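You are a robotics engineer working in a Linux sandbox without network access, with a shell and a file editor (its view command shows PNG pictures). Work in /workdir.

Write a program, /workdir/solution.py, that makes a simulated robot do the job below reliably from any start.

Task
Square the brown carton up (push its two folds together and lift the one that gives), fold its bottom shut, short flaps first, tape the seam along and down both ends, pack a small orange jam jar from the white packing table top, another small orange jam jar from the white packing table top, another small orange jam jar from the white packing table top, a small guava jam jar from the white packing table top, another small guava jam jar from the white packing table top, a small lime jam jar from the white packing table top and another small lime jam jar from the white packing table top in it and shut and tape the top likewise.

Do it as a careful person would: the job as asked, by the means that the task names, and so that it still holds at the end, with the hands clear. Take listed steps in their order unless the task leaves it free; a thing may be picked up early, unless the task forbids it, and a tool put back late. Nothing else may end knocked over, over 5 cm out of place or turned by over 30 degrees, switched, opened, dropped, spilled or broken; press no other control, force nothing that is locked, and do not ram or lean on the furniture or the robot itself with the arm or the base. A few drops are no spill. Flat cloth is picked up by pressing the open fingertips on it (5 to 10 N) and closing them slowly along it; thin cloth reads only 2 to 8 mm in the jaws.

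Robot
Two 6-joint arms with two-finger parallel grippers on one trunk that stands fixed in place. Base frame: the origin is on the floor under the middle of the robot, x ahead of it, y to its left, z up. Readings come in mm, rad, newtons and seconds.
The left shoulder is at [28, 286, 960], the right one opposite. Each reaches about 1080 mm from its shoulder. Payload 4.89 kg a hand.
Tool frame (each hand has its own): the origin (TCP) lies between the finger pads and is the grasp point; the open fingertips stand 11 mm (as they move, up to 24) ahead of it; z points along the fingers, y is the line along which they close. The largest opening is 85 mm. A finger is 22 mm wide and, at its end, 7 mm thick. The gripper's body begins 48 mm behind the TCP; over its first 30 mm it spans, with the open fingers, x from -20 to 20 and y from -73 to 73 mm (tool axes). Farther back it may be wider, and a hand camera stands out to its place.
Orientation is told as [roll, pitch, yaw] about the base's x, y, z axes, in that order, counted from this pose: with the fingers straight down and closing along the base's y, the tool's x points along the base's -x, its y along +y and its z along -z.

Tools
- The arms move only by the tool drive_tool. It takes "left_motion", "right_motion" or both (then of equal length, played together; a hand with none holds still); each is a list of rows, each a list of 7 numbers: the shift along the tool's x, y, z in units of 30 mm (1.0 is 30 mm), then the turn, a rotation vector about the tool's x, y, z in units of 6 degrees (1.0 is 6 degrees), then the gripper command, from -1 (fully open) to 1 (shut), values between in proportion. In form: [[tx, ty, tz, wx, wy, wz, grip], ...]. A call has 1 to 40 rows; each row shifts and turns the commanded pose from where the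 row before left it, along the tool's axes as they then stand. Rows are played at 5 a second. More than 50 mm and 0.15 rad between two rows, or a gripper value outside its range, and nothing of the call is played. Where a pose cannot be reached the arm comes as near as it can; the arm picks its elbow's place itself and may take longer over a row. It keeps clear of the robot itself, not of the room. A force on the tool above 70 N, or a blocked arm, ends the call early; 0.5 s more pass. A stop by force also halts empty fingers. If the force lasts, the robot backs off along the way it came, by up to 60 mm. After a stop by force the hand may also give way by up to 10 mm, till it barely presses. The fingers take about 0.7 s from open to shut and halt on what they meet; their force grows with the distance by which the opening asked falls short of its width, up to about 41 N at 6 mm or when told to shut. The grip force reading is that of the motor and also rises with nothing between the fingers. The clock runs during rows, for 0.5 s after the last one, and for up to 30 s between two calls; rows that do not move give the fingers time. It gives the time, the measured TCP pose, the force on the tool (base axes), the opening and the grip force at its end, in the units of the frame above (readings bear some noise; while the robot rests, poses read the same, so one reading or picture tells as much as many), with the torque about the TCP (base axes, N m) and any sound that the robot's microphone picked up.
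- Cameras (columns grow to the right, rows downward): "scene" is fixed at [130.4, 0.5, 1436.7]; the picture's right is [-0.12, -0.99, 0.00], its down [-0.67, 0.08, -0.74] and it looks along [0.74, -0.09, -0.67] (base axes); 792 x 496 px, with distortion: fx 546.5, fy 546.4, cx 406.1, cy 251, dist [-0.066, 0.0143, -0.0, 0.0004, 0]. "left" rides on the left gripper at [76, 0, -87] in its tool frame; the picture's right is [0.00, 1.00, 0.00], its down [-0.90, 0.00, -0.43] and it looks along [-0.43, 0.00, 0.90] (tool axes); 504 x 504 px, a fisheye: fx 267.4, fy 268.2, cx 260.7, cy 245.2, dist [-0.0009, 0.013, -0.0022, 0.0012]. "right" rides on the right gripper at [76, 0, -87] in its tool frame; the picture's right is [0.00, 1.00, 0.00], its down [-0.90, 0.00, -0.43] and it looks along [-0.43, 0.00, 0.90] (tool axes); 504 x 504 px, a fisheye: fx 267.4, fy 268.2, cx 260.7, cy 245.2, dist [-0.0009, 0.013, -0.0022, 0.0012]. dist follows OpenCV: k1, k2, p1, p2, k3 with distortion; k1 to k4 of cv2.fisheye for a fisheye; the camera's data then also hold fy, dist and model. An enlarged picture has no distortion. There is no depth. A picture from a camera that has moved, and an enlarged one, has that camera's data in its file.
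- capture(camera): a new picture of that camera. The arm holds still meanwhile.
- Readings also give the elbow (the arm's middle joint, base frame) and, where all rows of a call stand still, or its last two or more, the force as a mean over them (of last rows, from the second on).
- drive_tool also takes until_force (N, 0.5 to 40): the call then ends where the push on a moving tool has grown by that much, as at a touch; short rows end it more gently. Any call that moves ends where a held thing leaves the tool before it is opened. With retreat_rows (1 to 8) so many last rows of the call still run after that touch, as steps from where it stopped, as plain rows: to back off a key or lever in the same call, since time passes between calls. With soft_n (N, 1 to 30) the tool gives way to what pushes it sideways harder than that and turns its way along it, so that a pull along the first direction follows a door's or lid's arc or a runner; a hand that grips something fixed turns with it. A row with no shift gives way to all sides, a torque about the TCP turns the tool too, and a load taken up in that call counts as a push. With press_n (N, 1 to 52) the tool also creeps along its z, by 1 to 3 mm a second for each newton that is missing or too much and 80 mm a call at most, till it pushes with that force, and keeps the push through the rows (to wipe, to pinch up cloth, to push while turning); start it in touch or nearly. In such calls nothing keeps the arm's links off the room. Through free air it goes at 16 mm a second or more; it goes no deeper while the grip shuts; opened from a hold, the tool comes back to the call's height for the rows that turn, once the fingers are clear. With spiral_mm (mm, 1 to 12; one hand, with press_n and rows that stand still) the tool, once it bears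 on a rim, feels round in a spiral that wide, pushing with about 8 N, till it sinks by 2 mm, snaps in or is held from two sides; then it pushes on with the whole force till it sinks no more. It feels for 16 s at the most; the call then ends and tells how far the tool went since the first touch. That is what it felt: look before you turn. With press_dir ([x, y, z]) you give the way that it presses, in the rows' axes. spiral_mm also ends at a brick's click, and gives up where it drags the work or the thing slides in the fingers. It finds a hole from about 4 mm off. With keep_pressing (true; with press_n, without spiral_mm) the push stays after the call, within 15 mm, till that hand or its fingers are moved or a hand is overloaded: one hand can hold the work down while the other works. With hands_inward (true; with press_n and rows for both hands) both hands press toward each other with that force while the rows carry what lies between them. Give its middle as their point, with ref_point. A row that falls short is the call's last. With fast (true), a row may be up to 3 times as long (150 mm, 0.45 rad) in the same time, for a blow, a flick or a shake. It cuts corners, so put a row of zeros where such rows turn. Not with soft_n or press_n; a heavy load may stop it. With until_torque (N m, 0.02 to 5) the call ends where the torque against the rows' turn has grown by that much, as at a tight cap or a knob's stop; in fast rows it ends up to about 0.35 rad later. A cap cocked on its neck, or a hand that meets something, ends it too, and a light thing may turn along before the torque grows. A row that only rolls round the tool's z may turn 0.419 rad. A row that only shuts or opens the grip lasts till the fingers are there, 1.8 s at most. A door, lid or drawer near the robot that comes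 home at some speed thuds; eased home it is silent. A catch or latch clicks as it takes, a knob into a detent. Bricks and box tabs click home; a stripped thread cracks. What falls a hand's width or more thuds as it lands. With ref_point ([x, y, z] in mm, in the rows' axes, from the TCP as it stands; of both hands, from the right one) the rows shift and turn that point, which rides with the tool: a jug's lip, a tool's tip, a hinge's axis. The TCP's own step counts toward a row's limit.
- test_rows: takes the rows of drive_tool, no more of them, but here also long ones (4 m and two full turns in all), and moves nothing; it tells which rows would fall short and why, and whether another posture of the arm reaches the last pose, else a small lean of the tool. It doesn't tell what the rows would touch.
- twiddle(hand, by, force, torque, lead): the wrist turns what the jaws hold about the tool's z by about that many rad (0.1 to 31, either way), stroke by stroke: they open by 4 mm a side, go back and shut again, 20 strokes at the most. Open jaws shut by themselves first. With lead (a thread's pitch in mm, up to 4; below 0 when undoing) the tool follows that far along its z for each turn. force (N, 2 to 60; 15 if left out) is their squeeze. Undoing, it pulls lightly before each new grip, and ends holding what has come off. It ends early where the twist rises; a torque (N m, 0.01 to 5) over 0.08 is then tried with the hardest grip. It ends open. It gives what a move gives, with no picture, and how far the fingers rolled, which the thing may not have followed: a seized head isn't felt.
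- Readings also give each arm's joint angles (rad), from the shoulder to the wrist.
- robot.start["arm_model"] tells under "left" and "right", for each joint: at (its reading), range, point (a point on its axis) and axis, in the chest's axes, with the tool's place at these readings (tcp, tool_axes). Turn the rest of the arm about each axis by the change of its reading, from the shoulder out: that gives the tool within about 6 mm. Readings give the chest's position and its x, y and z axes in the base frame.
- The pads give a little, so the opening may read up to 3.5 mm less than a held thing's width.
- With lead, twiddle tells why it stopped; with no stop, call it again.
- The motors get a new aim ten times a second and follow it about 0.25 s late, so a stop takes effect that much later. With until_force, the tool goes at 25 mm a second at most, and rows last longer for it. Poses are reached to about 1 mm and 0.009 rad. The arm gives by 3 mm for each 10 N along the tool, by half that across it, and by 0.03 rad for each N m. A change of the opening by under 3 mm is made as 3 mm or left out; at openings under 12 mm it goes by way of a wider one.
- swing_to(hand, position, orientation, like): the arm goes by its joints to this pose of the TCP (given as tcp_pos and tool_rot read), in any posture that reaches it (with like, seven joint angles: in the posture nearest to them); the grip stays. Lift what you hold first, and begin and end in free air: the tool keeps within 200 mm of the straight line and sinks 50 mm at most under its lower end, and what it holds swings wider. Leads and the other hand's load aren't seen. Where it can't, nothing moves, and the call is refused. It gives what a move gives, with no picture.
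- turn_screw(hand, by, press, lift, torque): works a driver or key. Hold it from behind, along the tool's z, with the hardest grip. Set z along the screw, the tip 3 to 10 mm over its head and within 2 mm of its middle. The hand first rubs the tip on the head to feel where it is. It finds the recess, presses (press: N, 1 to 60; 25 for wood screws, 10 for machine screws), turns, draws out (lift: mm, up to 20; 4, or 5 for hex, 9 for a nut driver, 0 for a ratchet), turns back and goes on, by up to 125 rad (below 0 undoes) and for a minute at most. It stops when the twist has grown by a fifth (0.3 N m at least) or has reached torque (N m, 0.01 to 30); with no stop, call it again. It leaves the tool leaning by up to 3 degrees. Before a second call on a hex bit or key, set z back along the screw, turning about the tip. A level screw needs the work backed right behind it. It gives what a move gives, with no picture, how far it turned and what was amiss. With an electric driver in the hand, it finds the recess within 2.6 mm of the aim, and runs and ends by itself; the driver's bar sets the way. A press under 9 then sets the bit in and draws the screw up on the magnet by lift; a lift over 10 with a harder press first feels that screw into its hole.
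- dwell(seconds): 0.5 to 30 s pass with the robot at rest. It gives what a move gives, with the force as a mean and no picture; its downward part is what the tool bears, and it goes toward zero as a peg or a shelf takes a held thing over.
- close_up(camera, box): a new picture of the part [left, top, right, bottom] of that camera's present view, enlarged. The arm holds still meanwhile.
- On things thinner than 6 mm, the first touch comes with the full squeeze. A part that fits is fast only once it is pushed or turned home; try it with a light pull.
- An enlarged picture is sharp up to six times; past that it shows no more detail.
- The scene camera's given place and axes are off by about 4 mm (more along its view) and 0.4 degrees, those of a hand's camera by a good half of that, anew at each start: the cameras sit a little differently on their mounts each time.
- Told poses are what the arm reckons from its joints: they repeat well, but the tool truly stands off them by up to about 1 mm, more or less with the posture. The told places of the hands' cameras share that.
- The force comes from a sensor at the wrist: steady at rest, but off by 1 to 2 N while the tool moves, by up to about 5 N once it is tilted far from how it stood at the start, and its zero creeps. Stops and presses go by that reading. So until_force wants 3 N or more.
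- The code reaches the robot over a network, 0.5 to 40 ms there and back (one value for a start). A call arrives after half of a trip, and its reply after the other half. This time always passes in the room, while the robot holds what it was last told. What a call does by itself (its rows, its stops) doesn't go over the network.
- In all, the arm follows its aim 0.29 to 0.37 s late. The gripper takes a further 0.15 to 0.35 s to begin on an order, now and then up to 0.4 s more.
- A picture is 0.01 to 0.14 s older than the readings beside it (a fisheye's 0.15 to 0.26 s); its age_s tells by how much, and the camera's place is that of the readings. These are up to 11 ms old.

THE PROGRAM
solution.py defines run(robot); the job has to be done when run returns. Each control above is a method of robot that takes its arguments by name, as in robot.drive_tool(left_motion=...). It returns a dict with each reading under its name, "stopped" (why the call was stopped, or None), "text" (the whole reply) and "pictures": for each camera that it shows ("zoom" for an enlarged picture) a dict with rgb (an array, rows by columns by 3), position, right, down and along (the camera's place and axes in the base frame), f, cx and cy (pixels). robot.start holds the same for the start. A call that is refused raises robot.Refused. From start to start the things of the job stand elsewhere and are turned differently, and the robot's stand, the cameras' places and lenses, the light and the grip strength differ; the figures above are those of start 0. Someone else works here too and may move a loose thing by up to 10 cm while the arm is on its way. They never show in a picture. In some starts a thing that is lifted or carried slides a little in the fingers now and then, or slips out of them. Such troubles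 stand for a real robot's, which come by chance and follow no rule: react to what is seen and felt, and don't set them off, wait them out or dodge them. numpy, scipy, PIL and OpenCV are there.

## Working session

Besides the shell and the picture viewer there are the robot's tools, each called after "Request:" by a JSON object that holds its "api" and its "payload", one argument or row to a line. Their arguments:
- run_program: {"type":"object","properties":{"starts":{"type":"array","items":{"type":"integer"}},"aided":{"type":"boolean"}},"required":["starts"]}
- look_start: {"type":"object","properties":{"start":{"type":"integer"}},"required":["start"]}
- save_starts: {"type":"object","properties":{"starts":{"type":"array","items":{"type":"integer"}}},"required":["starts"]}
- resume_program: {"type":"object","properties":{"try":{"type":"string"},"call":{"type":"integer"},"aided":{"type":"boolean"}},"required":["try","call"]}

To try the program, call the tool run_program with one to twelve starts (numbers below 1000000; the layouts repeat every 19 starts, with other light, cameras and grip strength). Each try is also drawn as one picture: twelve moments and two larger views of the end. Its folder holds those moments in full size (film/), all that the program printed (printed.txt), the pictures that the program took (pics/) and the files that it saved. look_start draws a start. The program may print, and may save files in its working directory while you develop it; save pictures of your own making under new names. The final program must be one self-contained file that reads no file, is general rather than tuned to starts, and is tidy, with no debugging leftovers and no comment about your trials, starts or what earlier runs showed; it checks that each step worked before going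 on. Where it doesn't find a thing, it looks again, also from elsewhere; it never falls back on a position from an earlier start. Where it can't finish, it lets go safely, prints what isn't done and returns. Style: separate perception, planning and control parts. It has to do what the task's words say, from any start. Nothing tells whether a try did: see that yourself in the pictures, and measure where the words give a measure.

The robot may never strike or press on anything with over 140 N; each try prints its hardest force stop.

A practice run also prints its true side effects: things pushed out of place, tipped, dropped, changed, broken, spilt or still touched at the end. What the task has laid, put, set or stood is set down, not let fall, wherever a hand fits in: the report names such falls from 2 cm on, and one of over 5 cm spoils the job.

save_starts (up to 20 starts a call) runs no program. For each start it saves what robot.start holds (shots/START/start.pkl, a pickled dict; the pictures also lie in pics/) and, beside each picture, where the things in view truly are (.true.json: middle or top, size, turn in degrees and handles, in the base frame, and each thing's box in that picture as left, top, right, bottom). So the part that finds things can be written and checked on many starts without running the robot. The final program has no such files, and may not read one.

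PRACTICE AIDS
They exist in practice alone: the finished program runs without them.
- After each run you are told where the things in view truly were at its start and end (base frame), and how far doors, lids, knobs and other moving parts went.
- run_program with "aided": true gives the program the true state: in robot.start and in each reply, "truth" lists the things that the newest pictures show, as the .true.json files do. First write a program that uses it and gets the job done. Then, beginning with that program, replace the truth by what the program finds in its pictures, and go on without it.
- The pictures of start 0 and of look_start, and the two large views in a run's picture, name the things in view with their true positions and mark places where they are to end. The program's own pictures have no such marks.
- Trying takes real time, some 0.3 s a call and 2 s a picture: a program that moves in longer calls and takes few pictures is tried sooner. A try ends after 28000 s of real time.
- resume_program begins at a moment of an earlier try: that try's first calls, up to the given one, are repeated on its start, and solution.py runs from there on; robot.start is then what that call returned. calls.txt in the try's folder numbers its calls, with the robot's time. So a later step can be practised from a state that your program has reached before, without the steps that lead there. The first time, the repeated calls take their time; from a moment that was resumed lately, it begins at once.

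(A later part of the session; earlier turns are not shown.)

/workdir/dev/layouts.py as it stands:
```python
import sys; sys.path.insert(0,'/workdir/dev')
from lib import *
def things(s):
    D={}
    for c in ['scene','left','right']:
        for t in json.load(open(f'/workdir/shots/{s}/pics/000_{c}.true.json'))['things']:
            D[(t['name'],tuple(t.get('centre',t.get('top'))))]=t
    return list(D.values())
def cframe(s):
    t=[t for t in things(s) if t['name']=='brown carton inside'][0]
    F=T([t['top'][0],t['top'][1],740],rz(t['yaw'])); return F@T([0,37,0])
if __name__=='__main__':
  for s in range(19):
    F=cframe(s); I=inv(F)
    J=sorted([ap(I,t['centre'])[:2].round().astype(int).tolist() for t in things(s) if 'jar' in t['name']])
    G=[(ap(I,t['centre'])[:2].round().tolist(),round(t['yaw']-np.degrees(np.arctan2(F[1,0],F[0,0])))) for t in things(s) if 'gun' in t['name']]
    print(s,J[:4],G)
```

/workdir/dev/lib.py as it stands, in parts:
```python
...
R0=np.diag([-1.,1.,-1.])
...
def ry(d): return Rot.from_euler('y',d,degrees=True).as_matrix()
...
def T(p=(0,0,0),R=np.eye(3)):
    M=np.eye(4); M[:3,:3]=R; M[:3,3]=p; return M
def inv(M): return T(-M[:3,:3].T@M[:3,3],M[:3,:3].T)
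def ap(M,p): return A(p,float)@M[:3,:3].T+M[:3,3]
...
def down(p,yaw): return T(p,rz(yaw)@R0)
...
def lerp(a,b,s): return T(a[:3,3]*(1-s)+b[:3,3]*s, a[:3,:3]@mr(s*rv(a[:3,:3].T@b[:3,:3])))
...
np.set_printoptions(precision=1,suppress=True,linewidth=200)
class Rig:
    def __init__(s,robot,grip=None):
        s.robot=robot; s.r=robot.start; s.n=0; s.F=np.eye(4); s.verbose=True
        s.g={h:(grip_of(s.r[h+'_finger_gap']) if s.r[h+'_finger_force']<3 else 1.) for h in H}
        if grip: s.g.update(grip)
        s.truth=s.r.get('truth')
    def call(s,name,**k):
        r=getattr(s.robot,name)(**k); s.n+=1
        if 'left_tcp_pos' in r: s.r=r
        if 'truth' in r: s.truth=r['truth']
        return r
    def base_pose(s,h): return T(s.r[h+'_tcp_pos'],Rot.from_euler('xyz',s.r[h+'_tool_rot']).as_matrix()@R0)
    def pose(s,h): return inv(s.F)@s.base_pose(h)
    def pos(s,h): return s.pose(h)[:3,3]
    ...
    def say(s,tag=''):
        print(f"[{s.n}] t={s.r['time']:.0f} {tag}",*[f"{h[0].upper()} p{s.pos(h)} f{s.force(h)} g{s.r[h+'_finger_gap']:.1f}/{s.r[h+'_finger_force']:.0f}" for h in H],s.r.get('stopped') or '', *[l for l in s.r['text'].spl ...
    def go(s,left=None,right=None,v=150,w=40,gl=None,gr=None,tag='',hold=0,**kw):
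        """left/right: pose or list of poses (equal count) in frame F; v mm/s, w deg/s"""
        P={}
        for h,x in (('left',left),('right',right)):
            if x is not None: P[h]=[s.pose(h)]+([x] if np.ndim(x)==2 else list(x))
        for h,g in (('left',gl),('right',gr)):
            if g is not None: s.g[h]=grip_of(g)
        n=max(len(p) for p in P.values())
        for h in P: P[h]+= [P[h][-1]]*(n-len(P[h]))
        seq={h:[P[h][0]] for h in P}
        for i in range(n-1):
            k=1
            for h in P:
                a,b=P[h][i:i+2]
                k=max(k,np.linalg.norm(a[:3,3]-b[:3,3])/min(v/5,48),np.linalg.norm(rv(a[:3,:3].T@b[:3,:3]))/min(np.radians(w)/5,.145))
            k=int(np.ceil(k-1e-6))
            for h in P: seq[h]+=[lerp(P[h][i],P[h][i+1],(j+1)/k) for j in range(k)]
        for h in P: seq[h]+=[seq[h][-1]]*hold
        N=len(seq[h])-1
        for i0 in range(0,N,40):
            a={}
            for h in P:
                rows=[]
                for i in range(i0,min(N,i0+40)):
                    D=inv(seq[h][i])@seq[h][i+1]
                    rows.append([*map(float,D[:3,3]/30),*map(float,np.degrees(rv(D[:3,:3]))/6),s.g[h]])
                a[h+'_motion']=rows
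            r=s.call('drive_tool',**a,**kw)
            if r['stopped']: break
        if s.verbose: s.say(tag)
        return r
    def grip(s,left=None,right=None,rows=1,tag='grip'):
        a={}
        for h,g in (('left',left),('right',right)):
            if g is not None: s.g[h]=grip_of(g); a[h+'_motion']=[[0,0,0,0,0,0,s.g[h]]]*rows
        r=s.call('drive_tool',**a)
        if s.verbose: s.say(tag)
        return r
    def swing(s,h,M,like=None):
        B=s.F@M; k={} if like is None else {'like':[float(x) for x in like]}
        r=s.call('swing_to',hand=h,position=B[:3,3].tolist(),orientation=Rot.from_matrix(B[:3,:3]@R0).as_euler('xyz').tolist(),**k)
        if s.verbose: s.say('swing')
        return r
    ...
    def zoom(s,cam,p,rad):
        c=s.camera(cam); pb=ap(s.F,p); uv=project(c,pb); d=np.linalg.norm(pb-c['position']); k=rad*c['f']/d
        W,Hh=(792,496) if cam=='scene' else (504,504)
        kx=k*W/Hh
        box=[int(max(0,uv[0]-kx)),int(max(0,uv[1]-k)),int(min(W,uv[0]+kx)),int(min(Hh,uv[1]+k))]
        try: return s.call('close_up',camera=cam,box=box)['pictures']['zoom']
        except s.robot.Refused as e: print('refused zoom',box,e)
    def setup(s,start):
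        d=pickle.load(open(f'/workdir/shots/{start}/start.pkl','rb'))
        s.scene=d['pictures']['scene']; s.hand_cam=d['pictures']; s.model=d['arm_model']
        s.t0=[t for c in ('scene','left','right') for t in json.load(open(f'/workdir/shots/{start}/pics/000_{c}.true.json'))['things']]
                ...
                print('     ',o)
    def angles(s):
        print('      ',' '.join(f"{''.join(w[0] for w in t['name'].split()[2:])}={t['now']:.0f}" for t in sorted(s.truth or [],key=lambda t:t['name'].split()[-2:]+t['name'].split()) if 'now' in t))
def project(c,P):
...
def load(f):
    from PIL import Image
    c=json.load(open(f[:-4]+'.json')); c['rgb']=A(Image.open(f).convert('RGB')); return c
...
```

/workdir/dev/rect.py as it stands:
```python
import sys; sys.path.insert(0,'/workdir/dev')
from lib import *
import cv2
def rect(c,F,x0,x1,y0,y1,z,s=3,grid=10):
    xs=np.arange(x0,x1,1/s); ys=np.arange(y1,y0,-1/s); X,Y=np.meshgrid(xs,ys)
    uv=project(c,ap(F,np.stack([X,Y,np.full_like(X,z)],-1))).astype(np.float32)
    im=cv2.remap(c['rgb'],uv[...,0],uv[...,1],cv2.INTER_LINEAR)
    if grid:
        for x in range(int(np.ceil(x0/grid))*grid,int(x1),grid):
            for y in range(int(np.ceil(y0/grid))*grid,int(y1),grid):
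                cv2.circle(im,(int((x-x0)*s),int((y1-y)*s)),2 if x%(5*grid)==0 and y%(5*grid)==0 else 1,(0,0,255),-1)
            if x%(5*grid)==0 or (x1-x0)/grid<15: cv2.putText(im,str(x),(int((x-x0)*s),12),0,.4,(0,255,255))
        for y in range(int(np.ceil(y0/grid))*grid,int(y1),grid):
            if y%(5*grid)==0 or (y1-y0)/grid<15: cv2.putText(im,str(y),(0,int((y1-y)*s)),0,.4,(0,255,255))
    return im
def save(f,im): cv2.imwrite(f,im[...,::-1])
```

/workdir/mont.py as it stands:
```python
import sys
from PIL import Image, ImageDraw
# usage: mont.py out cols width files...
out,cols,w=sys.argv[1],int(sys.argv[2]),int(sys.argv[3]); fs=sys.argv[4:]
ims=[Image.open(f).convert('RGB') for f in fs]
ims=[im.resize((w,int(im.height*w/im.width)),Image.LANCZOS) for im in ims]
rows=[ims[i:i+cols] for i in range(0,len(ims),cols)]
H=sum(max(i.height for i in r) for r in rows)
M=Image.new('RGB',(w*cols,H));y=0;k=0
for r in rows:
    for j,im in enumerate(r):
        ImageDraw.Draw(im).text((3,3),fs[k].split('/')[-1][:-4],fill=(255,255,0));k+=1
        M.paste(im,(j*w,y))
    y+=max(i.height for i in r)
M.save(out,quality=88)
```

View /workdir/view/a.jpg

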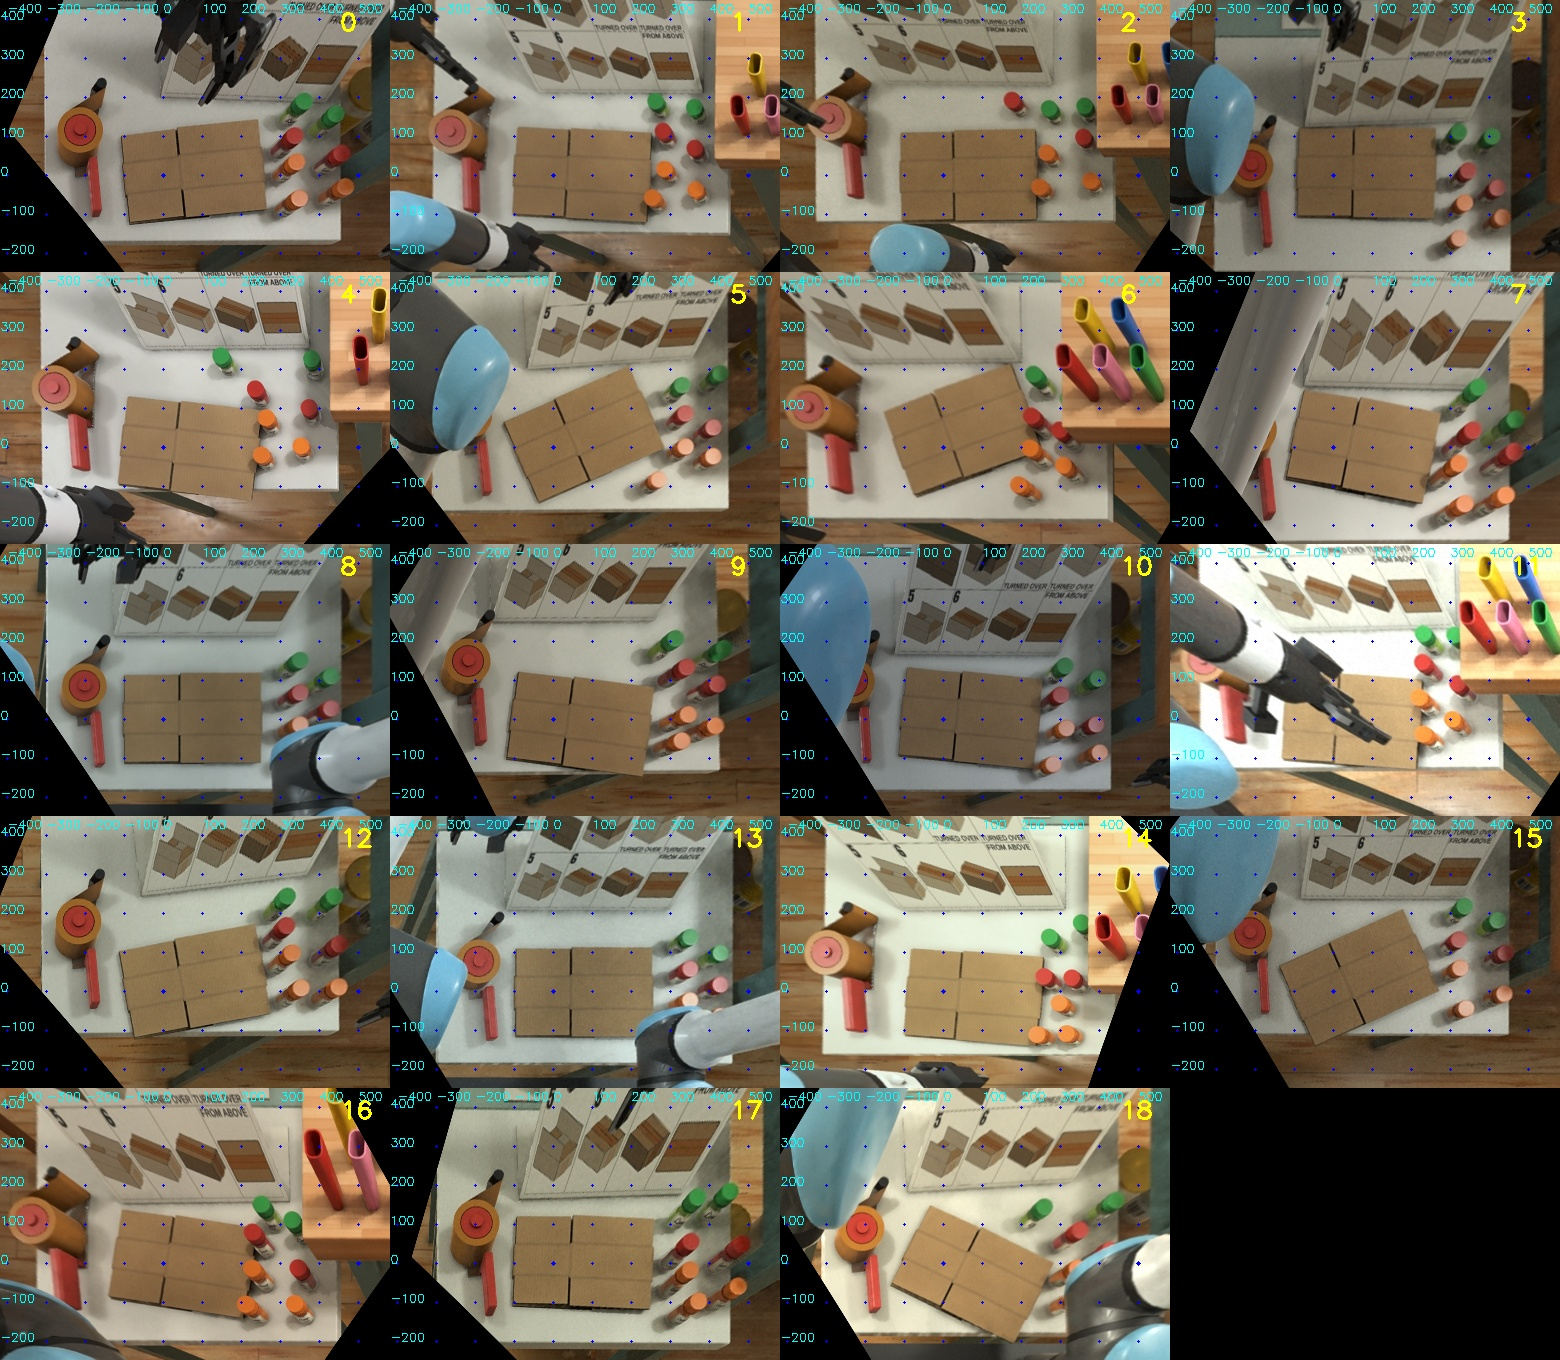

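```bash
cd /workdir; python3 - <<'E'
import re
s=open('dev/lib.py').read()
s=s.replace("class Rig:","""_log=[None]
def print(*a,**k):
    import builtins
    if os.path.exists('.link'):
        if _log[0] is None: _log[0]=open('log.txt','w')
        builtins.print(*a,file=_log[0],flush=True)
    else: builtins.print(*a,**k)
def short(t):
    t=t or ''
    t=t.replace("; the commanded pose now lies on the row's line, as far along as the tool got",'').replace('the force on the tool changed by as much as was asked','TOUCH').replace(' (1 is at the shoulder)','').replace('out of reach, approached as far as the arm can','OOR')
    return t[:170]
class Rig:""")
s=s.replace("s.r.get('stopped') or '', *[l for","*[short(l) for")
s=s.replace("    def angles(s):","""    def end(s): s.call('close_up',camera='left',box=[240,470,270,500])
    def body(s,name='brown carton'):
        for t in s.truth:
            if t['name']==name: return f"c{ap(inv(s.F),t['centre'])} yaw{t['yaw']-np.degrees(np.arctan2(s.F[1,0],s.F[0,0])):.0f} tilt{t['tilt']}"
    def angles(s):""")
s=s.replace("print('      ',' '.join(f\"{''.join(w[0] for w in t['name'].split()[2:])}={t['now']:.0f}\"","print('      ',s.body(),' '.join(f\"{''.join(w[0] for w in t['name'].split()[2:])}={t['now']:.1f}\"")
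open('dev/lib.py','w').write(s)
E
cat > lg <<'E'
#!/bin/bash
d=$(ls -d /workdir/runs/* | tail -${2:-1} | head -1); echo $d; cut -c1-${W:-230} $d/log.txt | tail -${1:-60}
E
chmod +x lg
cat > solution.py <<'E'
import sys,time; sys.path.insert(0,'/workdir/dev')
from lib import *
from layouts import cframe
def run(robot):
    g=Rig(robot); g.setup(15); t0=time.time()
    g.F=cframe(15)
    g.go(left=down([-130,0,150],0),right=down([266,0,150],0),gl=30,gr=30)
    g.go(left=down([-128,0,45],0),right=down([264,25,45],0))
    g.go(left=down([-128,0,10],0),until_force=4,v=20,tag='table L')
    g.go(right=down([264,25,10],0),until_force=4,v=20,tag='table R')
    zl=g.pos('left')[2]+1.5; zr=g.pos('right')[2]+1.5
    g.go(left=down([-128,0,zl],0),right=down([264,25,zr],0))
    g.go(right=down([262,0,zr],0))
    g.zoom('scene',[70,0,30],150)
    g.go(left=down([-116,0,zl],0),v=20)
    g.go(right=down([240,0,zr],0),until_force=6,v=10,tag='push')
    g.angles()
    x0=g.pos('right')[0]
    for d in (2,4,6,8,10,12,14):
        g.go(right=down([x0-d,0,zr],0),v=30,tag=f'd{d}')
        g.angles()
    for d in (2,4,6,10,15):
        g.go(right=down([x0-14,0,zr+d],0),v=30,tag=f'z{d}')
        g.angles()
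    g.zoom('scene',[70,0,30],150)
    g.end()
E
```

```text
(no output)
```

Request:
{"api": "run_program", "payload": {
  "starts": [15],
  "aided": true
}}

```text
start 15: the program ran to its end; ended at 25 s after 23 calls; force stops 0; side effects: parcel is still touched; parcel right is still touched; parcel back is still touched; parcel left is still touched; picture: runs/005_start15/film.png
truly, at the start (base frame, mm): brown carton middle [467.0, 130.0, 742.0], turned -21.0 degrees; small orange jam jar middle [736.0, -170.0, 766.0], turned -63.0 degrees; brown carton inside top [454.0, 96.0, 813.0], turned -21.0 degrees; small orange jam jar middle [645.0, -130.0, 766.0], turned -41.0 degrees; small orange jam jar middle [704.0, -49.0, 766.0], turned -49.0 degrees; small guava jam jar middle [808.0, -101.0, 766.0], turned -62.0 degrees; small guava jam jar middle [750.0, 2.0, 766.0], turned -73.0 degrees; small lime jam jar middle [850.0, -31.0, 766.0], turned -17.0 degrees; small lime jam jar middle [817.0, 49.0, 766.0], turned -56.0 degrees; carton leaflet middle [787.0, 276.0, 873.0], turned -45.0 degrees; ice pop mould middle [897.0, -190.0, 942.0], turned -41.0 degrees; ice pop mould middle [945.0, -238.0, 942.0], turned -48.0 degrees; ice pop mould middle [993.0, -286.0, 942.0], turned -43.0 degrees; brown carton back top flap middle [626.0, 155.0, 751.0], turned to 0.0 degrees (shut 90.0, open 0.0); churn leaflet middle [946.0, 501.0, 873.0], turned 135.0 degrees; ice pop mould middle [981.0, -154.0, 942.0], turned -51.0 degrees
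truly, at the end (base frame, mm): brown carton middle [452.0, 136.0, 742.0], turned -21.0 degrees; small orange jam jar middle [736.0, -170.0, 766.0], turned -63.0 degrees; brown carton inside top [439.0, 102.0, 813.0], turned -21.0 degrees; small orange jam jar middle [645.0, -130.0, 766.0], turned -41.0 degrees; small orange jam jar middle [704.0, -49.0, 766.0], turned -49.0 degrees; small guava jam jar middle [808.0, -101.0, 766.0], turned -62.0 degrees; small guava jam jar middle [773.0, -53.0, 766.0], turned -75.0 degrees; small lime jam jar middle [850.0, -31.0, 766.0], turned -17.0 degrees; small lime jam jar middle [817.0, 49.0, 766.0], turned -56.0 degrees; brown carton left wall middle [419.0, 149.0, 755.0], turned to 8.1 degrees (shut 90.0, open 0.0); brown carton left top flap middle [445.0, 219.0, 755.0], turned to 0.0 degrees (shut 90.0, open 0.0); brown carton left bottom flap middle [392.0, 79.0, 755.0], turned to 0.0 degrees (shut 90.0, open 0.0); brown carton back wall middle [582.0, 87.0, 765.0], turned to 171.9 degrees (shut 90.0, open 0.0); brown carton back bottom flap middle [554.0, 13.0, 765.0], turned to 0.0 degrees (shut 90.0, open 0.0); brown carton front top flap middle [480.0, 210.0, 742.0], turned to 0.0 degrees (shut 90.0, open 0.0); brown carton front bottom flap middle [425.0, 62.0, 742.0], turned to 0.0 degrees (shut 90.0, open 0.0)
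truly, parts that move: brown carton back top flap turns from 90 (shut) to 0 (open) degrees: 0 at the start, 0 to 0 on the way, 0 at the end; brown carton left wall turns from 90 (shut) to 0 (open) degrees: 2 at the start, 2 to 8.1 on the way, 8.1 at the end; brown carton right wall turns from 90 (shut) to 0 (open) degrees: 2 at the start, 2 to 8.1 on the way, 8.1 at the end; brown carton left top flap turns from 90 (shut) to 0 (open) degrees: 0 at the start, 0 to 0 on the way, 0 at the end; brown carton left bottom flap turns from 90 (shut) to 0 (open) degrees: 0 at the start, 0 to 0 on the way, 0 at the end; brown carton right bottom flap turns from 90 (shut) to 0 (open) degrees: -0 at the start, -0 to -0 on the way, -0 at the end; brown carton back wall turns from 90 (shut) to 0 (open) degrees: 178 at the start, 171.9 to 178 on the way, 171.9 at the end; brown carton back bottom flap turns from 90 (shut) to 0 (open) degrees: 0 at the start, 0 to 0 on the way, 0 at the end
```

```bash
cd /workdir; ./lg
```

```text
/workdir/runs/005_start15
[1] t=4  L p[-130.1    0.   149.4] f[ 0.2  0.1 -0.4] g29.9/0 R p[265.3   0.1 151.6] f[ 0.1 -0.2 -0.7] g30.3/0
[2] t=5  L p[-128.9   -0.    44.9] f[ 0.3 -0.7  0.3] g29.9/0 R p[264.7  24.9  44.8] f[ 0.3  0.7 -0.4] g30.3/0
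[3] t=7 table L L p[-128.5    0.    23.6] f[ 0.3 -0.2  0.2] g29.9/0 R p[264.5  25.   44.2] f[-0.1  0.1 -0.1] g30.3/0 stopped in row 8 (left hand): TOUCH
[4] t=9 table R L p[-127.7    0.1   23.7] f[ 0.5 -0.1 -0.5] g29.9/0 R p[264.4  24.9  24.1] f[-0.3  0.4  0.8] g30.3/0 stopped in row 8 (right hand): TOUCH
[5] t=10  L p[-127.5   -0.    25.4] f[-0.  -0.2 -0.2] g29.9/0 R p[263.3  24.6  25.1] f[-0.2  0.2 -0.2] g30.3/0
[6] t=11  L p[-127.4   -0.1   25.5] f[ 0.  -0.3 -0.4] g29.9/0 R p[261.9   0.3  26.3] f[ 0.2  0.1 -0.8] g30.3/0
[8] t=12  L p[-116.7    0.3   25. ] f[-0.1 -0.   0.1] g29.9/0 R p[261.6   0.4  26.3] f[-0.2 -0.3 -0.6] g30.3/0
[9] t=14 push L p[-118.4    0.    25. ] f[-1.  -0.2  0.5] g29.9/0 R p[253.3   0.5  26.2] f[ 0.6 -0.4 -1. ] g30.3/0 stopped in row 8 (right hand): TOUCH
       c[-2.6  0.6  2. ] yaw0 tilt0 bw=178.0 bbf=0.0 lbf=0.0 rbf=-0.0 lw=2.0 rw=2.0 ltf=0.0
[10] t=15 d2 L p[-118.9   -0.1   25.2] f[-2.5 -0.2  0.7] g29.9/0 R p[252.4   0.2  26. ] f[3.2 0.4 0.8] g30.3/0
       c[-3.6  0.2  2. ] yaw0 tilt0 bw=178.0 bbf=0.0 lbf=0.0 rbf=-0.0 lw=2.0 rw=2.0 ltf=0.0
[11] t=16 d4 L p[-120.2   -0.1   24.8] f[-5.6 -0.1  1.2] g29.9/0 R p[251.   -0.6  26. ] f[ 7.  -0.   0.3] g30.3/0
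       c[-4.5 -0.2  2. ] yaw0 tilt0 bw=178.0 bbf=0.0 lbf=0.0 rbf=-0.0 lw=2.0 rw=2.0 ltf=0.0
[12] t=17 d6 L p[-121.3   -0.2   24.5] f[-9.8 -0.3  3.3] g29.9/0 R p[249.6   0.   26. ] f[11.9 -0.4  1.5] g30.3/0
       c[-5.8  0.4  2. ] yaw0 tilt0 bw=178.0 bbf=0.0 lbf=0.0 rbf=-0.0 lw=2.0 rw=2.0 ltf=0.0
[13] t=18 d8 L p[-123.4   -0.1   24.9] f[-14.9  -0.2   3.9] g29.9/0 R p[247.4  -0.5  26.1] f[17.9 -0.2  0.2] g30.3/0
       c[-7.7 -0.3  2. ] yaw0 tilt0 bw=178.0 bbf=0.0 lbf=0.0 rbf=-0.0 lw=2.0 rw=2.0 ltf=0.0
[14] t=19 d10 L p[-125.1    0.    24.6] f[-20.6   0.3   5.5] g29.9/1 R p[245.8  -0.1  26.2] f[23.9 -0.4 -0.7] g30.3/0
       c[-9.9 -0.1  2. ] yaw0 tilt0 bw=178.0 bbf=0.0 lbf=0.0 rbf=-0.0 lw=2.0 rw=2.0 ltf=0.0
[15] t=20 d12 L p[-126.9   -0.1   24.8] f[-26.2   0.9   7.5] g29.9/0 R p[243.4  -0.5  26.5] f[30.3 -1.  -0.1] g30.3/0
       c[-12.1   0.1   2. ] yaw0 tilt0 bw=177.8 bbf=0.0 lbf=0.0 rbf=-0.0 lw=2.2 rw=2.2 ltf=0.0
[16] t=20 d14 L p[-128.6   -0.1   25. ] f[-30.7   0.7   9.3] g29.9/1 R p[241.7  -0.   26.7] f[35.6 -1.1 -0.2] g30.3/0
       c[-13.   -0.2   2. ] yaw0 tilt0 bw=177.8 bbf=0.0 lbf=0.0 rbf=-0.0 lw=2.2 rw=2.2 ltf=0.0
[17] t=21 z2 L p[-129.4   -0.1   24.9] f[-33.6   0.3  10.4] g29.9/0 R p[240.6  -0.5  28.1] f[38.7 -1.3 -0.5] g30.3/0
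       c[-15.3  -0.    2. ] yaw0 tilt0 bw=177.2 bbf=0.0 lbf=0.0 rbf=-0.0 lw=2.8 rw=2.8 ltf=0.0
[18] t=22 z4 L p[-130.4   -0.2   24.9] f[-35.7   0.3  11.1] g29.9/0 R p[240.   -0.4  29.7] f[41.1 -1.1  0.3] g30.3/0
       c[-15.3  -0.    2. ] yaw0 tilt0 bw=176.5 bbf=0.0 lbf=0.0 rbf=-0.0 lw=3.5 rw=3.5 ltf=0.0
[19] t=23 z6 L p[-130.5   -0.2   24.9] f[-36.2   0.1  10.9] g29.9/0 R p[239.5   0.6  31.4] f[39.6 -1.9  0.7] g30.3/0
       c[-15.3  -0.    2. ] yaw0 tilt0 bw=175.8 bbf=0.0 lbf=0.0 rbf=-0.0 lw=4.3 rw=4.3 ltf=0.0
[20] t=24 z10 L p[-130.7   -0.2   24.9] f[-36.5   0.3  10.7] g29.9/0 R p[238.9   0.1  35.9] f[39.1 -0.3  1.7] g30.3/0
       c[-15.3  -0.    2. ] yaw0 tilt0 bw=173.9 bbf=0.0 lbf=0.0 rbf=-0.0 lw=6.1 rw=6.1 ltf=0.0
[21] t=25 z15 L p[-130.7   -0.2   24.9] f[-36.5   0.5  11.3] g29.9/0 R p[238.5  -0.2  40.8] f[36.8 -0.4  2.1] g30.3/0
       c[-16.2  -0.4   2. ] yaw0 tilt0 bw=171.9 bbf=0.0 lbf=0.0 rbf=-0.0 lw=8.1 rw=8.1 ltf=0.0
```

```bash
cd /workdir; python3 - <<'E'
s=open('dev/lib.py').read()
s=s.replace("""        s.truth=s.r.get('truth')
""","""        s.truth=s.r.get('truth'); s.cmd={h:s.base_pose(h) for h in H}; s.hist={}; s.mem={}
    def keep(s):
        s.hist[s.n]=({h:s.cmd[h].copy() for h in H},dict(s.g),s.F.copy(),dict(s.mem))
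        pickle.dump(s.hist,open('state.pkl','wb'))
    def resume(s,run,n):
        import glob
        s.hist={k:v for k,v in pickle.load(open(glob.glob(f'/workdir/runs/{run:03d}_*')[0]+'/state.pkl','rb')).items() if k<=n}
        s.cmd,s.g,s.F,s.mem=s.hist[max(s.hist)]; s.cmd=dict(s.cmd); s.g=dict(s.g); s.mem=dict(s.mem); s.n=n
    def aim(s,h): return inv(s.F)@s.cmd[h]
    def sync(s,h): s.cmd[h]=s.base_pose(h)
    def by(s,h,d): M=s.aim(h); M[:3,3]+=d; return M
""")
s=s.replace("P[h]=[s.pose(h)]+","P[h]=[s.aim(h)]+")
s=s.replace("""            if r['stopped']: break
        if s.verbose""","""            for h in P:
                s.cmd[h]=s.F@seq[h][min(N,i0+40)]
                if r['stopped']:
                    m=s.pose(h); c=[lerp(seq[h][i],seq[h][i+1],f) for i in range(i0,min(N,i0+40)) for f in np.linspace(0,1,21)]
                    s.cmd[h]=s.F@min(c,key=lambda M:np.linalg.norm(M[:3,3]-m[:3,3])+60*np.linalg.norm(M[:3,:3]-m[:3,:3]))
                if 'press_n' in kw or 'soft_n' in kw: s.sync(h)
            s.keep()
            if r['stopped']: break
        if s.verbose""")
s=s.replace("""        r=s.call('drive_tool',**a)
""","""        r=s.call('drive_tool',**a); s.keep()
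""")
s=s.replace("""        if s.verbose: s.say('swing')""","""        s.cmd[h]=B; s.keep()
        if s.verbose: s.say('swing')""")
open('dev/lib.py','w').write(s)
E
cat > solution.py <<'E'
import sys,time; sys.path.insert(0,'/workdir/dev')
from lib import *
from layouts import cframe
def run(robot):
    g=Rig(robot); g.setup(15); t0=time.time()
    g.F=cframe(15)
    g.go(left=down([-130,0,250],0),right=down([266,0,250],0),gl=85,gr=85)
    g.zoom('scene',g.pos('right')+[0,0,100],170)
    g.go(left=down([-130,0,250],0),right=down([266,0,250],-80),gl=0,gr=0)
    g.zoom('scene',g.pos('right')+[0,0,100],170)
    g.go(left=down([-130,0,150],0),right=down([266,0,150],0),gl=30,gr=30)
    g.go(left=down([-128,0,25.5],0),right=down([262,0,25.5],0))
    g.go(left=down([-116,0,25.5],0),v=20)
    g.go(right=down([240,0,25.5],0),until_force=6,v=10,tag='push')
    x0=g.aim('right')[0,3]
    g.go(right=g.by('right',[-25,0,0]),v=25)
    g.zoom('scene',[70,0,30],150)
    g.angles()
    def arc(a):
        r=np.radians(a); pre=np.interp(a,[0,8,20,40,90],[25,25,12,4,2])
        return down([x0-pre-140*(1-np.cos(r)),0,25.5+140*(np.sin(r)-.035)-np.interp(a,[15,50],[0,12])],0)
    def lefthand(a):
        t=np.interp(a,[35,90],[0,35])
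        return T([-105,0,1.5],ry(-t))@T([-11,0,24],R0) if t==0 else T([-105,0,1.5+22*np.sin(np.radians(t))+np.interp(a,[35,90],[0,2])],ry(-t))@T([-11,0,24],R0)
    last=2
    for a in (8,14,20,30,45,60,75,90):
        aa=np.linspace(last,a,5)[1:]; last=a
        g.go(right=[arc(b) for b in aa],left=[lefthand(b) for b in aa],v=40,tag=f'a{a}',hold=2)
        g.angles()
    g.zoom('scene',[0,0,70],180)
    for a in (85,80,70,60,45,30):
        g.go(right=arc(a),v=40,tag=f'back{a}',hold=2)
        g.angles()
    g.zoom('scene',[0,0,70],180)
    g.end()
E
```

```text
(no output)
```

Request:
{"api": "run_program", "payload": {
  "starts": [15],
  "aided": true
}}

```text
start 15: the program ran to its end; ended at 44 s after 27 calls; force stops 0; side effects: parcel is still touched; parcel right is still touched; parcel left is still touched; picture: runs/006_start15/film.png
truly, at the start (base frame, mm): brown carton middle [467.0, 130.0, 742.0], turned -21.0 degrees; small orange jam jar middle [736.0, -170.0, 766.0], turned -63.0 degrees; brown carton inside top [454.0, 96.0, 813.0], turned -21.0 degrees; small orange jam jar middle [645.0, -130.0, 766.0], turned -41.0 degrees; small orange jam jar middle [704.0, -49.0, 766.0], turned -49.0 degrees; small guava jam jar middle [808.0, -101.0, 766.0], turned -62.0 degrees; small guava jam jar middle [750.0, 2.0, 766.0], turned -73.0 degrees; small lime jam jar middle [850.0, -31.0, 766.0], turned -17.0 degrees; small lime jam jar middle [817.0, 49.0, 766.0], turned -56.0 degrees; carton leaflet middle [787.0, 276.0, 873.0], turned -45.0 degrees; ice pop mould middle [897.0, -190.0, 942.0], turned -41.0 degrees; ice pop mould middle [945.0, -238.0, 942.0], turned -48.0 degrees; ice pop mould middle [993.0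, -286.0, 942.0], turned -43.0 degrees; brown carton back top flap middle [626.0, 155.0, 751.0], turned to 0.0 degrees (shut 90.0, open 0.0); churn leaflet middle [946.0, 501.0, 873.0], turned 135.0 degrees; ice pop mould middle [981.0, -154.0, 942.0], turned -51.0 degrees
truly, at the end (base frame, mm): brown carton middle [465.0, 132.0, 747.0], turned -21.0 degrees; small orange jam jar middle [736.0, -170.0, 766.0], turned -63.0 degrees; brown carton inside top [455.0, 96.0, 819.0], turned -21.0 degrees; small orange jam jar middle [645.0, -130.0, 766.0], turned -41.0 degrees; small orange jam jar middle [704.0, -49.0, 766.0], turned -49.0 degrees; small guava jam jar middle [808.0, -101.0, 766.0], turned -62.0 degrees; small guava jam jar middle [750.0, 2.0, 766.0], turned -73.0 degrees; small lime jam jar middle [850.0, -31.0, 766.0], turned -17.0 degrees; small lime jam jar middle [817.0, 49.0, 766.0], turned -56.0 degrees; brown carton left wall middle [418.0, 150.0, 798.0], turned to 39.6 degrees (shut 90.0, open 0.0); brown carton left top flap middle [445.0, 220.0, 798.0], turned to 0.0 degrees (shut 90.0, open 0.0); brown carton left bottom flap middle [391.0, 80.0, 798.0], turned to 0.0 degrees (shut 90.0, open 0.0); brown carton back wall middle [570.0, 92.0, 835.0], turned to 140.4 degrees (shut 90.0, open 0.0); brown carton back bottom flap middle [542.0, 18.0, 835.0], turned to 0.0 degrees (shut 90.0, open 0.0); brown carton back top flap middle [598.0, 166.0, 835.0], turned to 0.0 degrees (shut 90.0, open 0.0); brown carton front top flap middle [493.0, 206.0, 747.0], turned to 0.0 degrees (shut 90.0, open 0.0)
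truly, parts that move: brown carton back top flap turns from 90 (shut) to 0 (open) degrees: 0 at the start, 0 to 0 on the way, 0 at the end; brown carton left wall turns from 90 (shut) to 0 (open) degrees: 2 at the start, 2 to 95.6 on the way, 39.6 at the end; brown carton right wall turns from 90 (shut) to 0 (open) degrees: 2 at the start, 2 to 95.6 on the way, 39.6 at the end; brown carton left top flap turns from 90 (shut) to 0 (open) degrees: 0 at the start, 0 to 0 on the way, 0 at the end; brown carton left bottom flap turns from 90 (shut) to 0 (open) degrees: 0 at the start, 0 to 0 on the way, 0 at the end; brown carton back wall turns from 90 (shut) to 0 (open) degrees: 178 at the start, 84.4 to 178 on the way, 140.4 at the end; brown carton right bottom flap turns from 90 (shut) to 0 (open) degrees: -0 at the start, -0 to -0 on the way, -0 at the end; brown carton back bottom flap turns from 90 (shut) to 0 (open) degrees: 0 at the start, 0 to 0 on the way, 0 at the end
```

```bash
cd /workdir; W=150 ./lg; python3 mont.py view/a.jpg 2 700 $(ls runs/006*/pics/*zoom.png | sed -n '1p;2p;4p;5p')
```

```text
/workdir/runs/006_start15
[1] t=4  L p[-129.4   -0.1  249.3] f[-0.   0.1  0. ] g85.3/0 R p[265.6  -0.1 251.1] f[ 0.3 -0.1 -0.6] g85.3/0
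[3] t=6  L p[-129.5   -0.2  249.2] f[ 0.2 -0.  -0.1] g0.0/29 R p[265.6  -0.3 251.2] f[ 0.2 -0.2 -0.5] g0.0/32
[5] t=9  L p[-130.3   -0.3  149.6] f[-0.2 -0.2  0.1] g29.9/0 R p[265.8   0.  151.1] f[ 0.  -0.3 -0.6] g29.9/0
[6] t=10  L p[-128.1   -0.5   25.2] f[-0.1 -0.6  0.2] g29.9/0 R p[261.3   0.1  26.6] f[-0.2 -0.1 -0.3] g29.9/0
[7] t=12  L p[-116.2    0.3   25.3] f[-0.2 -0.3 -0.1] g29.9/0 R p[261.3   0.1  26.6] f[ 0.  -0.1 -0.2] g29.9/0
[8] t=14 push L p[-117.9    0.4   25.3] f[-0.9 -0.4  0.5] g29.9/0 R p[253.3  -0.5  26.5] f[ 0.2 -0.3 -0.5] g29.9/0 stopped in row 7 (right hand): TOUC
[9] t=15  L p[-127.6   -0.2   25.4] f[-29.8   0.4  10. ] g29.9/0 R p[241.9  -1.9  29.6] f[33.9 -0.8  0.6] g29.9/0
       c[-12.7  -1.2   2. ] yaw0 tilt0 bw=176.9 bbf=0.0 lbf=0.0 rbf=-0.0 lw=3.1 rw=3.1 ltf=0.0
[11] t=17 a8 L p[-127.9   -0.2   25.3] f[-30.1   0.3   9.7] g29.9/1 R p[240.   -1.2  45.9] f[32.9 -0.9  2.7] g29.9/0
       c[-13.   -0.2   2. ] yaw0 tilt0 bw=170.2 bbf=0.0 lbf=0.0 rbf=-0.0 lw=9.8 rw=9.8 ltf=0.0
[12] t=19 a14 L p[-126.2   -0.1   25.3] f[-24.6  -0.4   2.7] g29.9/0 R p[240.   -1.2  59.2] f[21.9 -0.8  3.2] g29.9/1
       c[-10.8  -0.4   2. ] yaw0 tilt0 bw=164.6 bbf=0.0 lbf=0.0 rbf=-0.0 lw=15.5 rw=15.4 ltf=0.0
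[13] t=21 a20 L p[-123.4    0.2   24.8] f[-18.6   0.    6.4] g29.9/0 R p[239.6  -0.7  70.8] f[15.2 -0.7  2.6] g29.9/0
       c[-7.7 -0.3  2. ] yaw0 tilt0 bw=159.5 bbf=0.0 lbf=0.0 rbf=-0.0 lw=20.5 rw=20.5 ltf=0.0
[14] t=23 a30 L p[-122.9    0.2   24.7] f[-15.8  -0.4   2.9] g29.9/0 R p[232.4  -0.7  90.1] f[13.1 -0.3  3.5] g29.9/0
       c[-6.7  0.1  2. ] yaw0 tilt0 bw=151.0 bbf=0.0 lbf=0.0 rbf=-0.0 lw=29.0 rw=29.0 ltf=0.0
[15] t=25 a45 L p[-125.     0.5   24.9] f[-13.3   0.   -1.8] g29.9/0 R p[215.2  -0.5 115.9] f[14.2  0.2  8.7] g29.9/0
       c[-5.8  0.4  3. ] yaw0 tilt0 bw=137.6 bbf=0.0 lbf=0.0 rbf=-0.0 lw=42.4 rw=42.4 ltf=0.0
[16] t=28 a60 L p[-124.2   -0.1   28.2] f[-2.6  0.1 -1.4] g29.9/0 R p[181.4   0.2 131.5] f[ 2.9 -0.3  1. ] g29.9/1
       c[-1.3 -0.   6. ] yaw0 tilt2 bw=115.2 bbf=0.0 lbf=0.0 rbf=-0.0 lw=64.8 rw=64.8 ltf=0.0
[17] t=30 a75 L p[-127.4    0.1   29.2] f[-1.4  0.4 -1.3] g29.9/0 R p[147.7  -0.3 145. ] f[ 1.9 -0.2 -0.3] g29.9/0
       c[-2.3 -0.4  8. ] yaw0 tilt3 bw=99.6 bbf=0.0 lbf=0.0 rbf=-0.0 lw=80.4 rw=80.4 ltf=0.0
[18] t=33 a90 L p[-128.9    0.3   29.2] f[-0.6  0.3 -0.3] g29.9/0 R p[112.4  -0.4 149.2] f[ 1.8  0.  -0.3] g29.9/1
       c[-2.6  0.6 10. ] yaw0 tilt4 bw=84.4 bbf=0.0 lbf=0.0 rbf=-0.0 lw=95.6 rw=95.6 ltf=0.0
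[20] t=34 back85 L p[-128.8    0.3   29.2] f[-0.2  0.3 -0.4] g29.9/0 R p[123.8  -0.1 148.2] f[ 0.6 -0.1 -0.7] g29.9/0
       c[-2.6  0.6  9. ] yaw0 tilt4 bw=89.3 lbf=0.0 rbf=-0.0 lw=90.7 rw=90.7 ltf=0.0 rtf=-0.0
[21] t=36 back80 L p[-128.8    0.3   29.2] f[-0.6  0.2 -0.6] g29.9/0 R p[135.8  -0.1 147.3] f[ 0.8 -0.6 -0.5] g29.9/0
       c[-2.6  0.6  9. ] yaw0 tilt4 bw=94.4 lbf=0.0 rbf=-0.0 lw=85.6 rw=85.6 ltf=0.0 rtf=-0.0
[22] t=38 back70 L p[-128.8    0.2   29.2] f[-0.4  0.5 -0.4] g29.9/0 R p[159.2  -0.3 140.6] f[ 0.  -0.1 -0.5] g29.9/0
       c[-2.6  0.6  9. ] yaw0 tilt4 bw=104.5 lbf=0.0 rbf=-0.0 lw=75.5 rw=75.5 ltf=0.0 rtf=-0.0
[23] t=40 back60 L p[-128.8    0.2   29.3] f[-0.3  0.2 -0.2] g29.9/0 R p[181.    0.  129.9] f[ 0.5 -0.  -0.5] g29.9/0
       c[-3.6  0.2  8. ] yaw0 tilt4 bw=114.3 lbf=0.0 rbf=-0.0 lw=65.7 rw=65.7 ltf=0.0 rtf=-0.0
[24] t=42 back45 L p[-128.7    0.3   29.3] f[ 0.2  0.2 -0.4] g29.9/0 R p[209.4   0.1 109.5] f[-0.1  0.3 -0.5] g29.9/0
       c[-2.6  0.6  7. ] yaw0 tilt3 bw=129.0 lbf=0.0 rbf=-0.0 lw=51.0 rw=51.0 ltf=0.0 rtf=-0.0
[25] t=44 back30 L p[-128.7    0.3   29.4] f[0.5 0.5 0. ] g29.9/0 R p[226.9  -0.   85.2] f[ 0.2  0.3 -0.4] g29.9/0
       c[-2.6  0.6  7. ] yaw0 tilt3 bw=140.4 lbf=0.0 rbf=-0.0 lw=39.6 rw=39.6 ltf=0.0 rtf=-0.0
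```

View /workdir/view/a.jpg

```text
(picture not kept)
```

```bash
cd /workdir; ls runs
python3 - <<'E'
import sys; sys.path.insert(0,'/workdir/dev')
from rect import *; from layouts import *
F=cframe(15)
Tt=F@down([265.6,-.3,251.2],-80)
P=Tt@T(R=np.c_[[1,0,0],[0,0,-1],[0,1,0]])   # x=tool x, y=-tool z
a=rect(load('runs/006_start15/pics/005_zoom.png'),P,-120,130,-40,260,0,2.2)
Tt=F@down([265.6,-.1,251.1],0)
P=Tt@T(R=np.c_[[0,1,0],[0,0,-1],[-1,0,0]])
b=rect(load('runs/006_start15/pics/002_zoom.png'),P,-120,130,-40,260,0,2.2)
save('view/a.jpg',np.hstack([a,b]))
E
```

```text
002_start4
003_start4
004_start0
005_start15
006_start15
```

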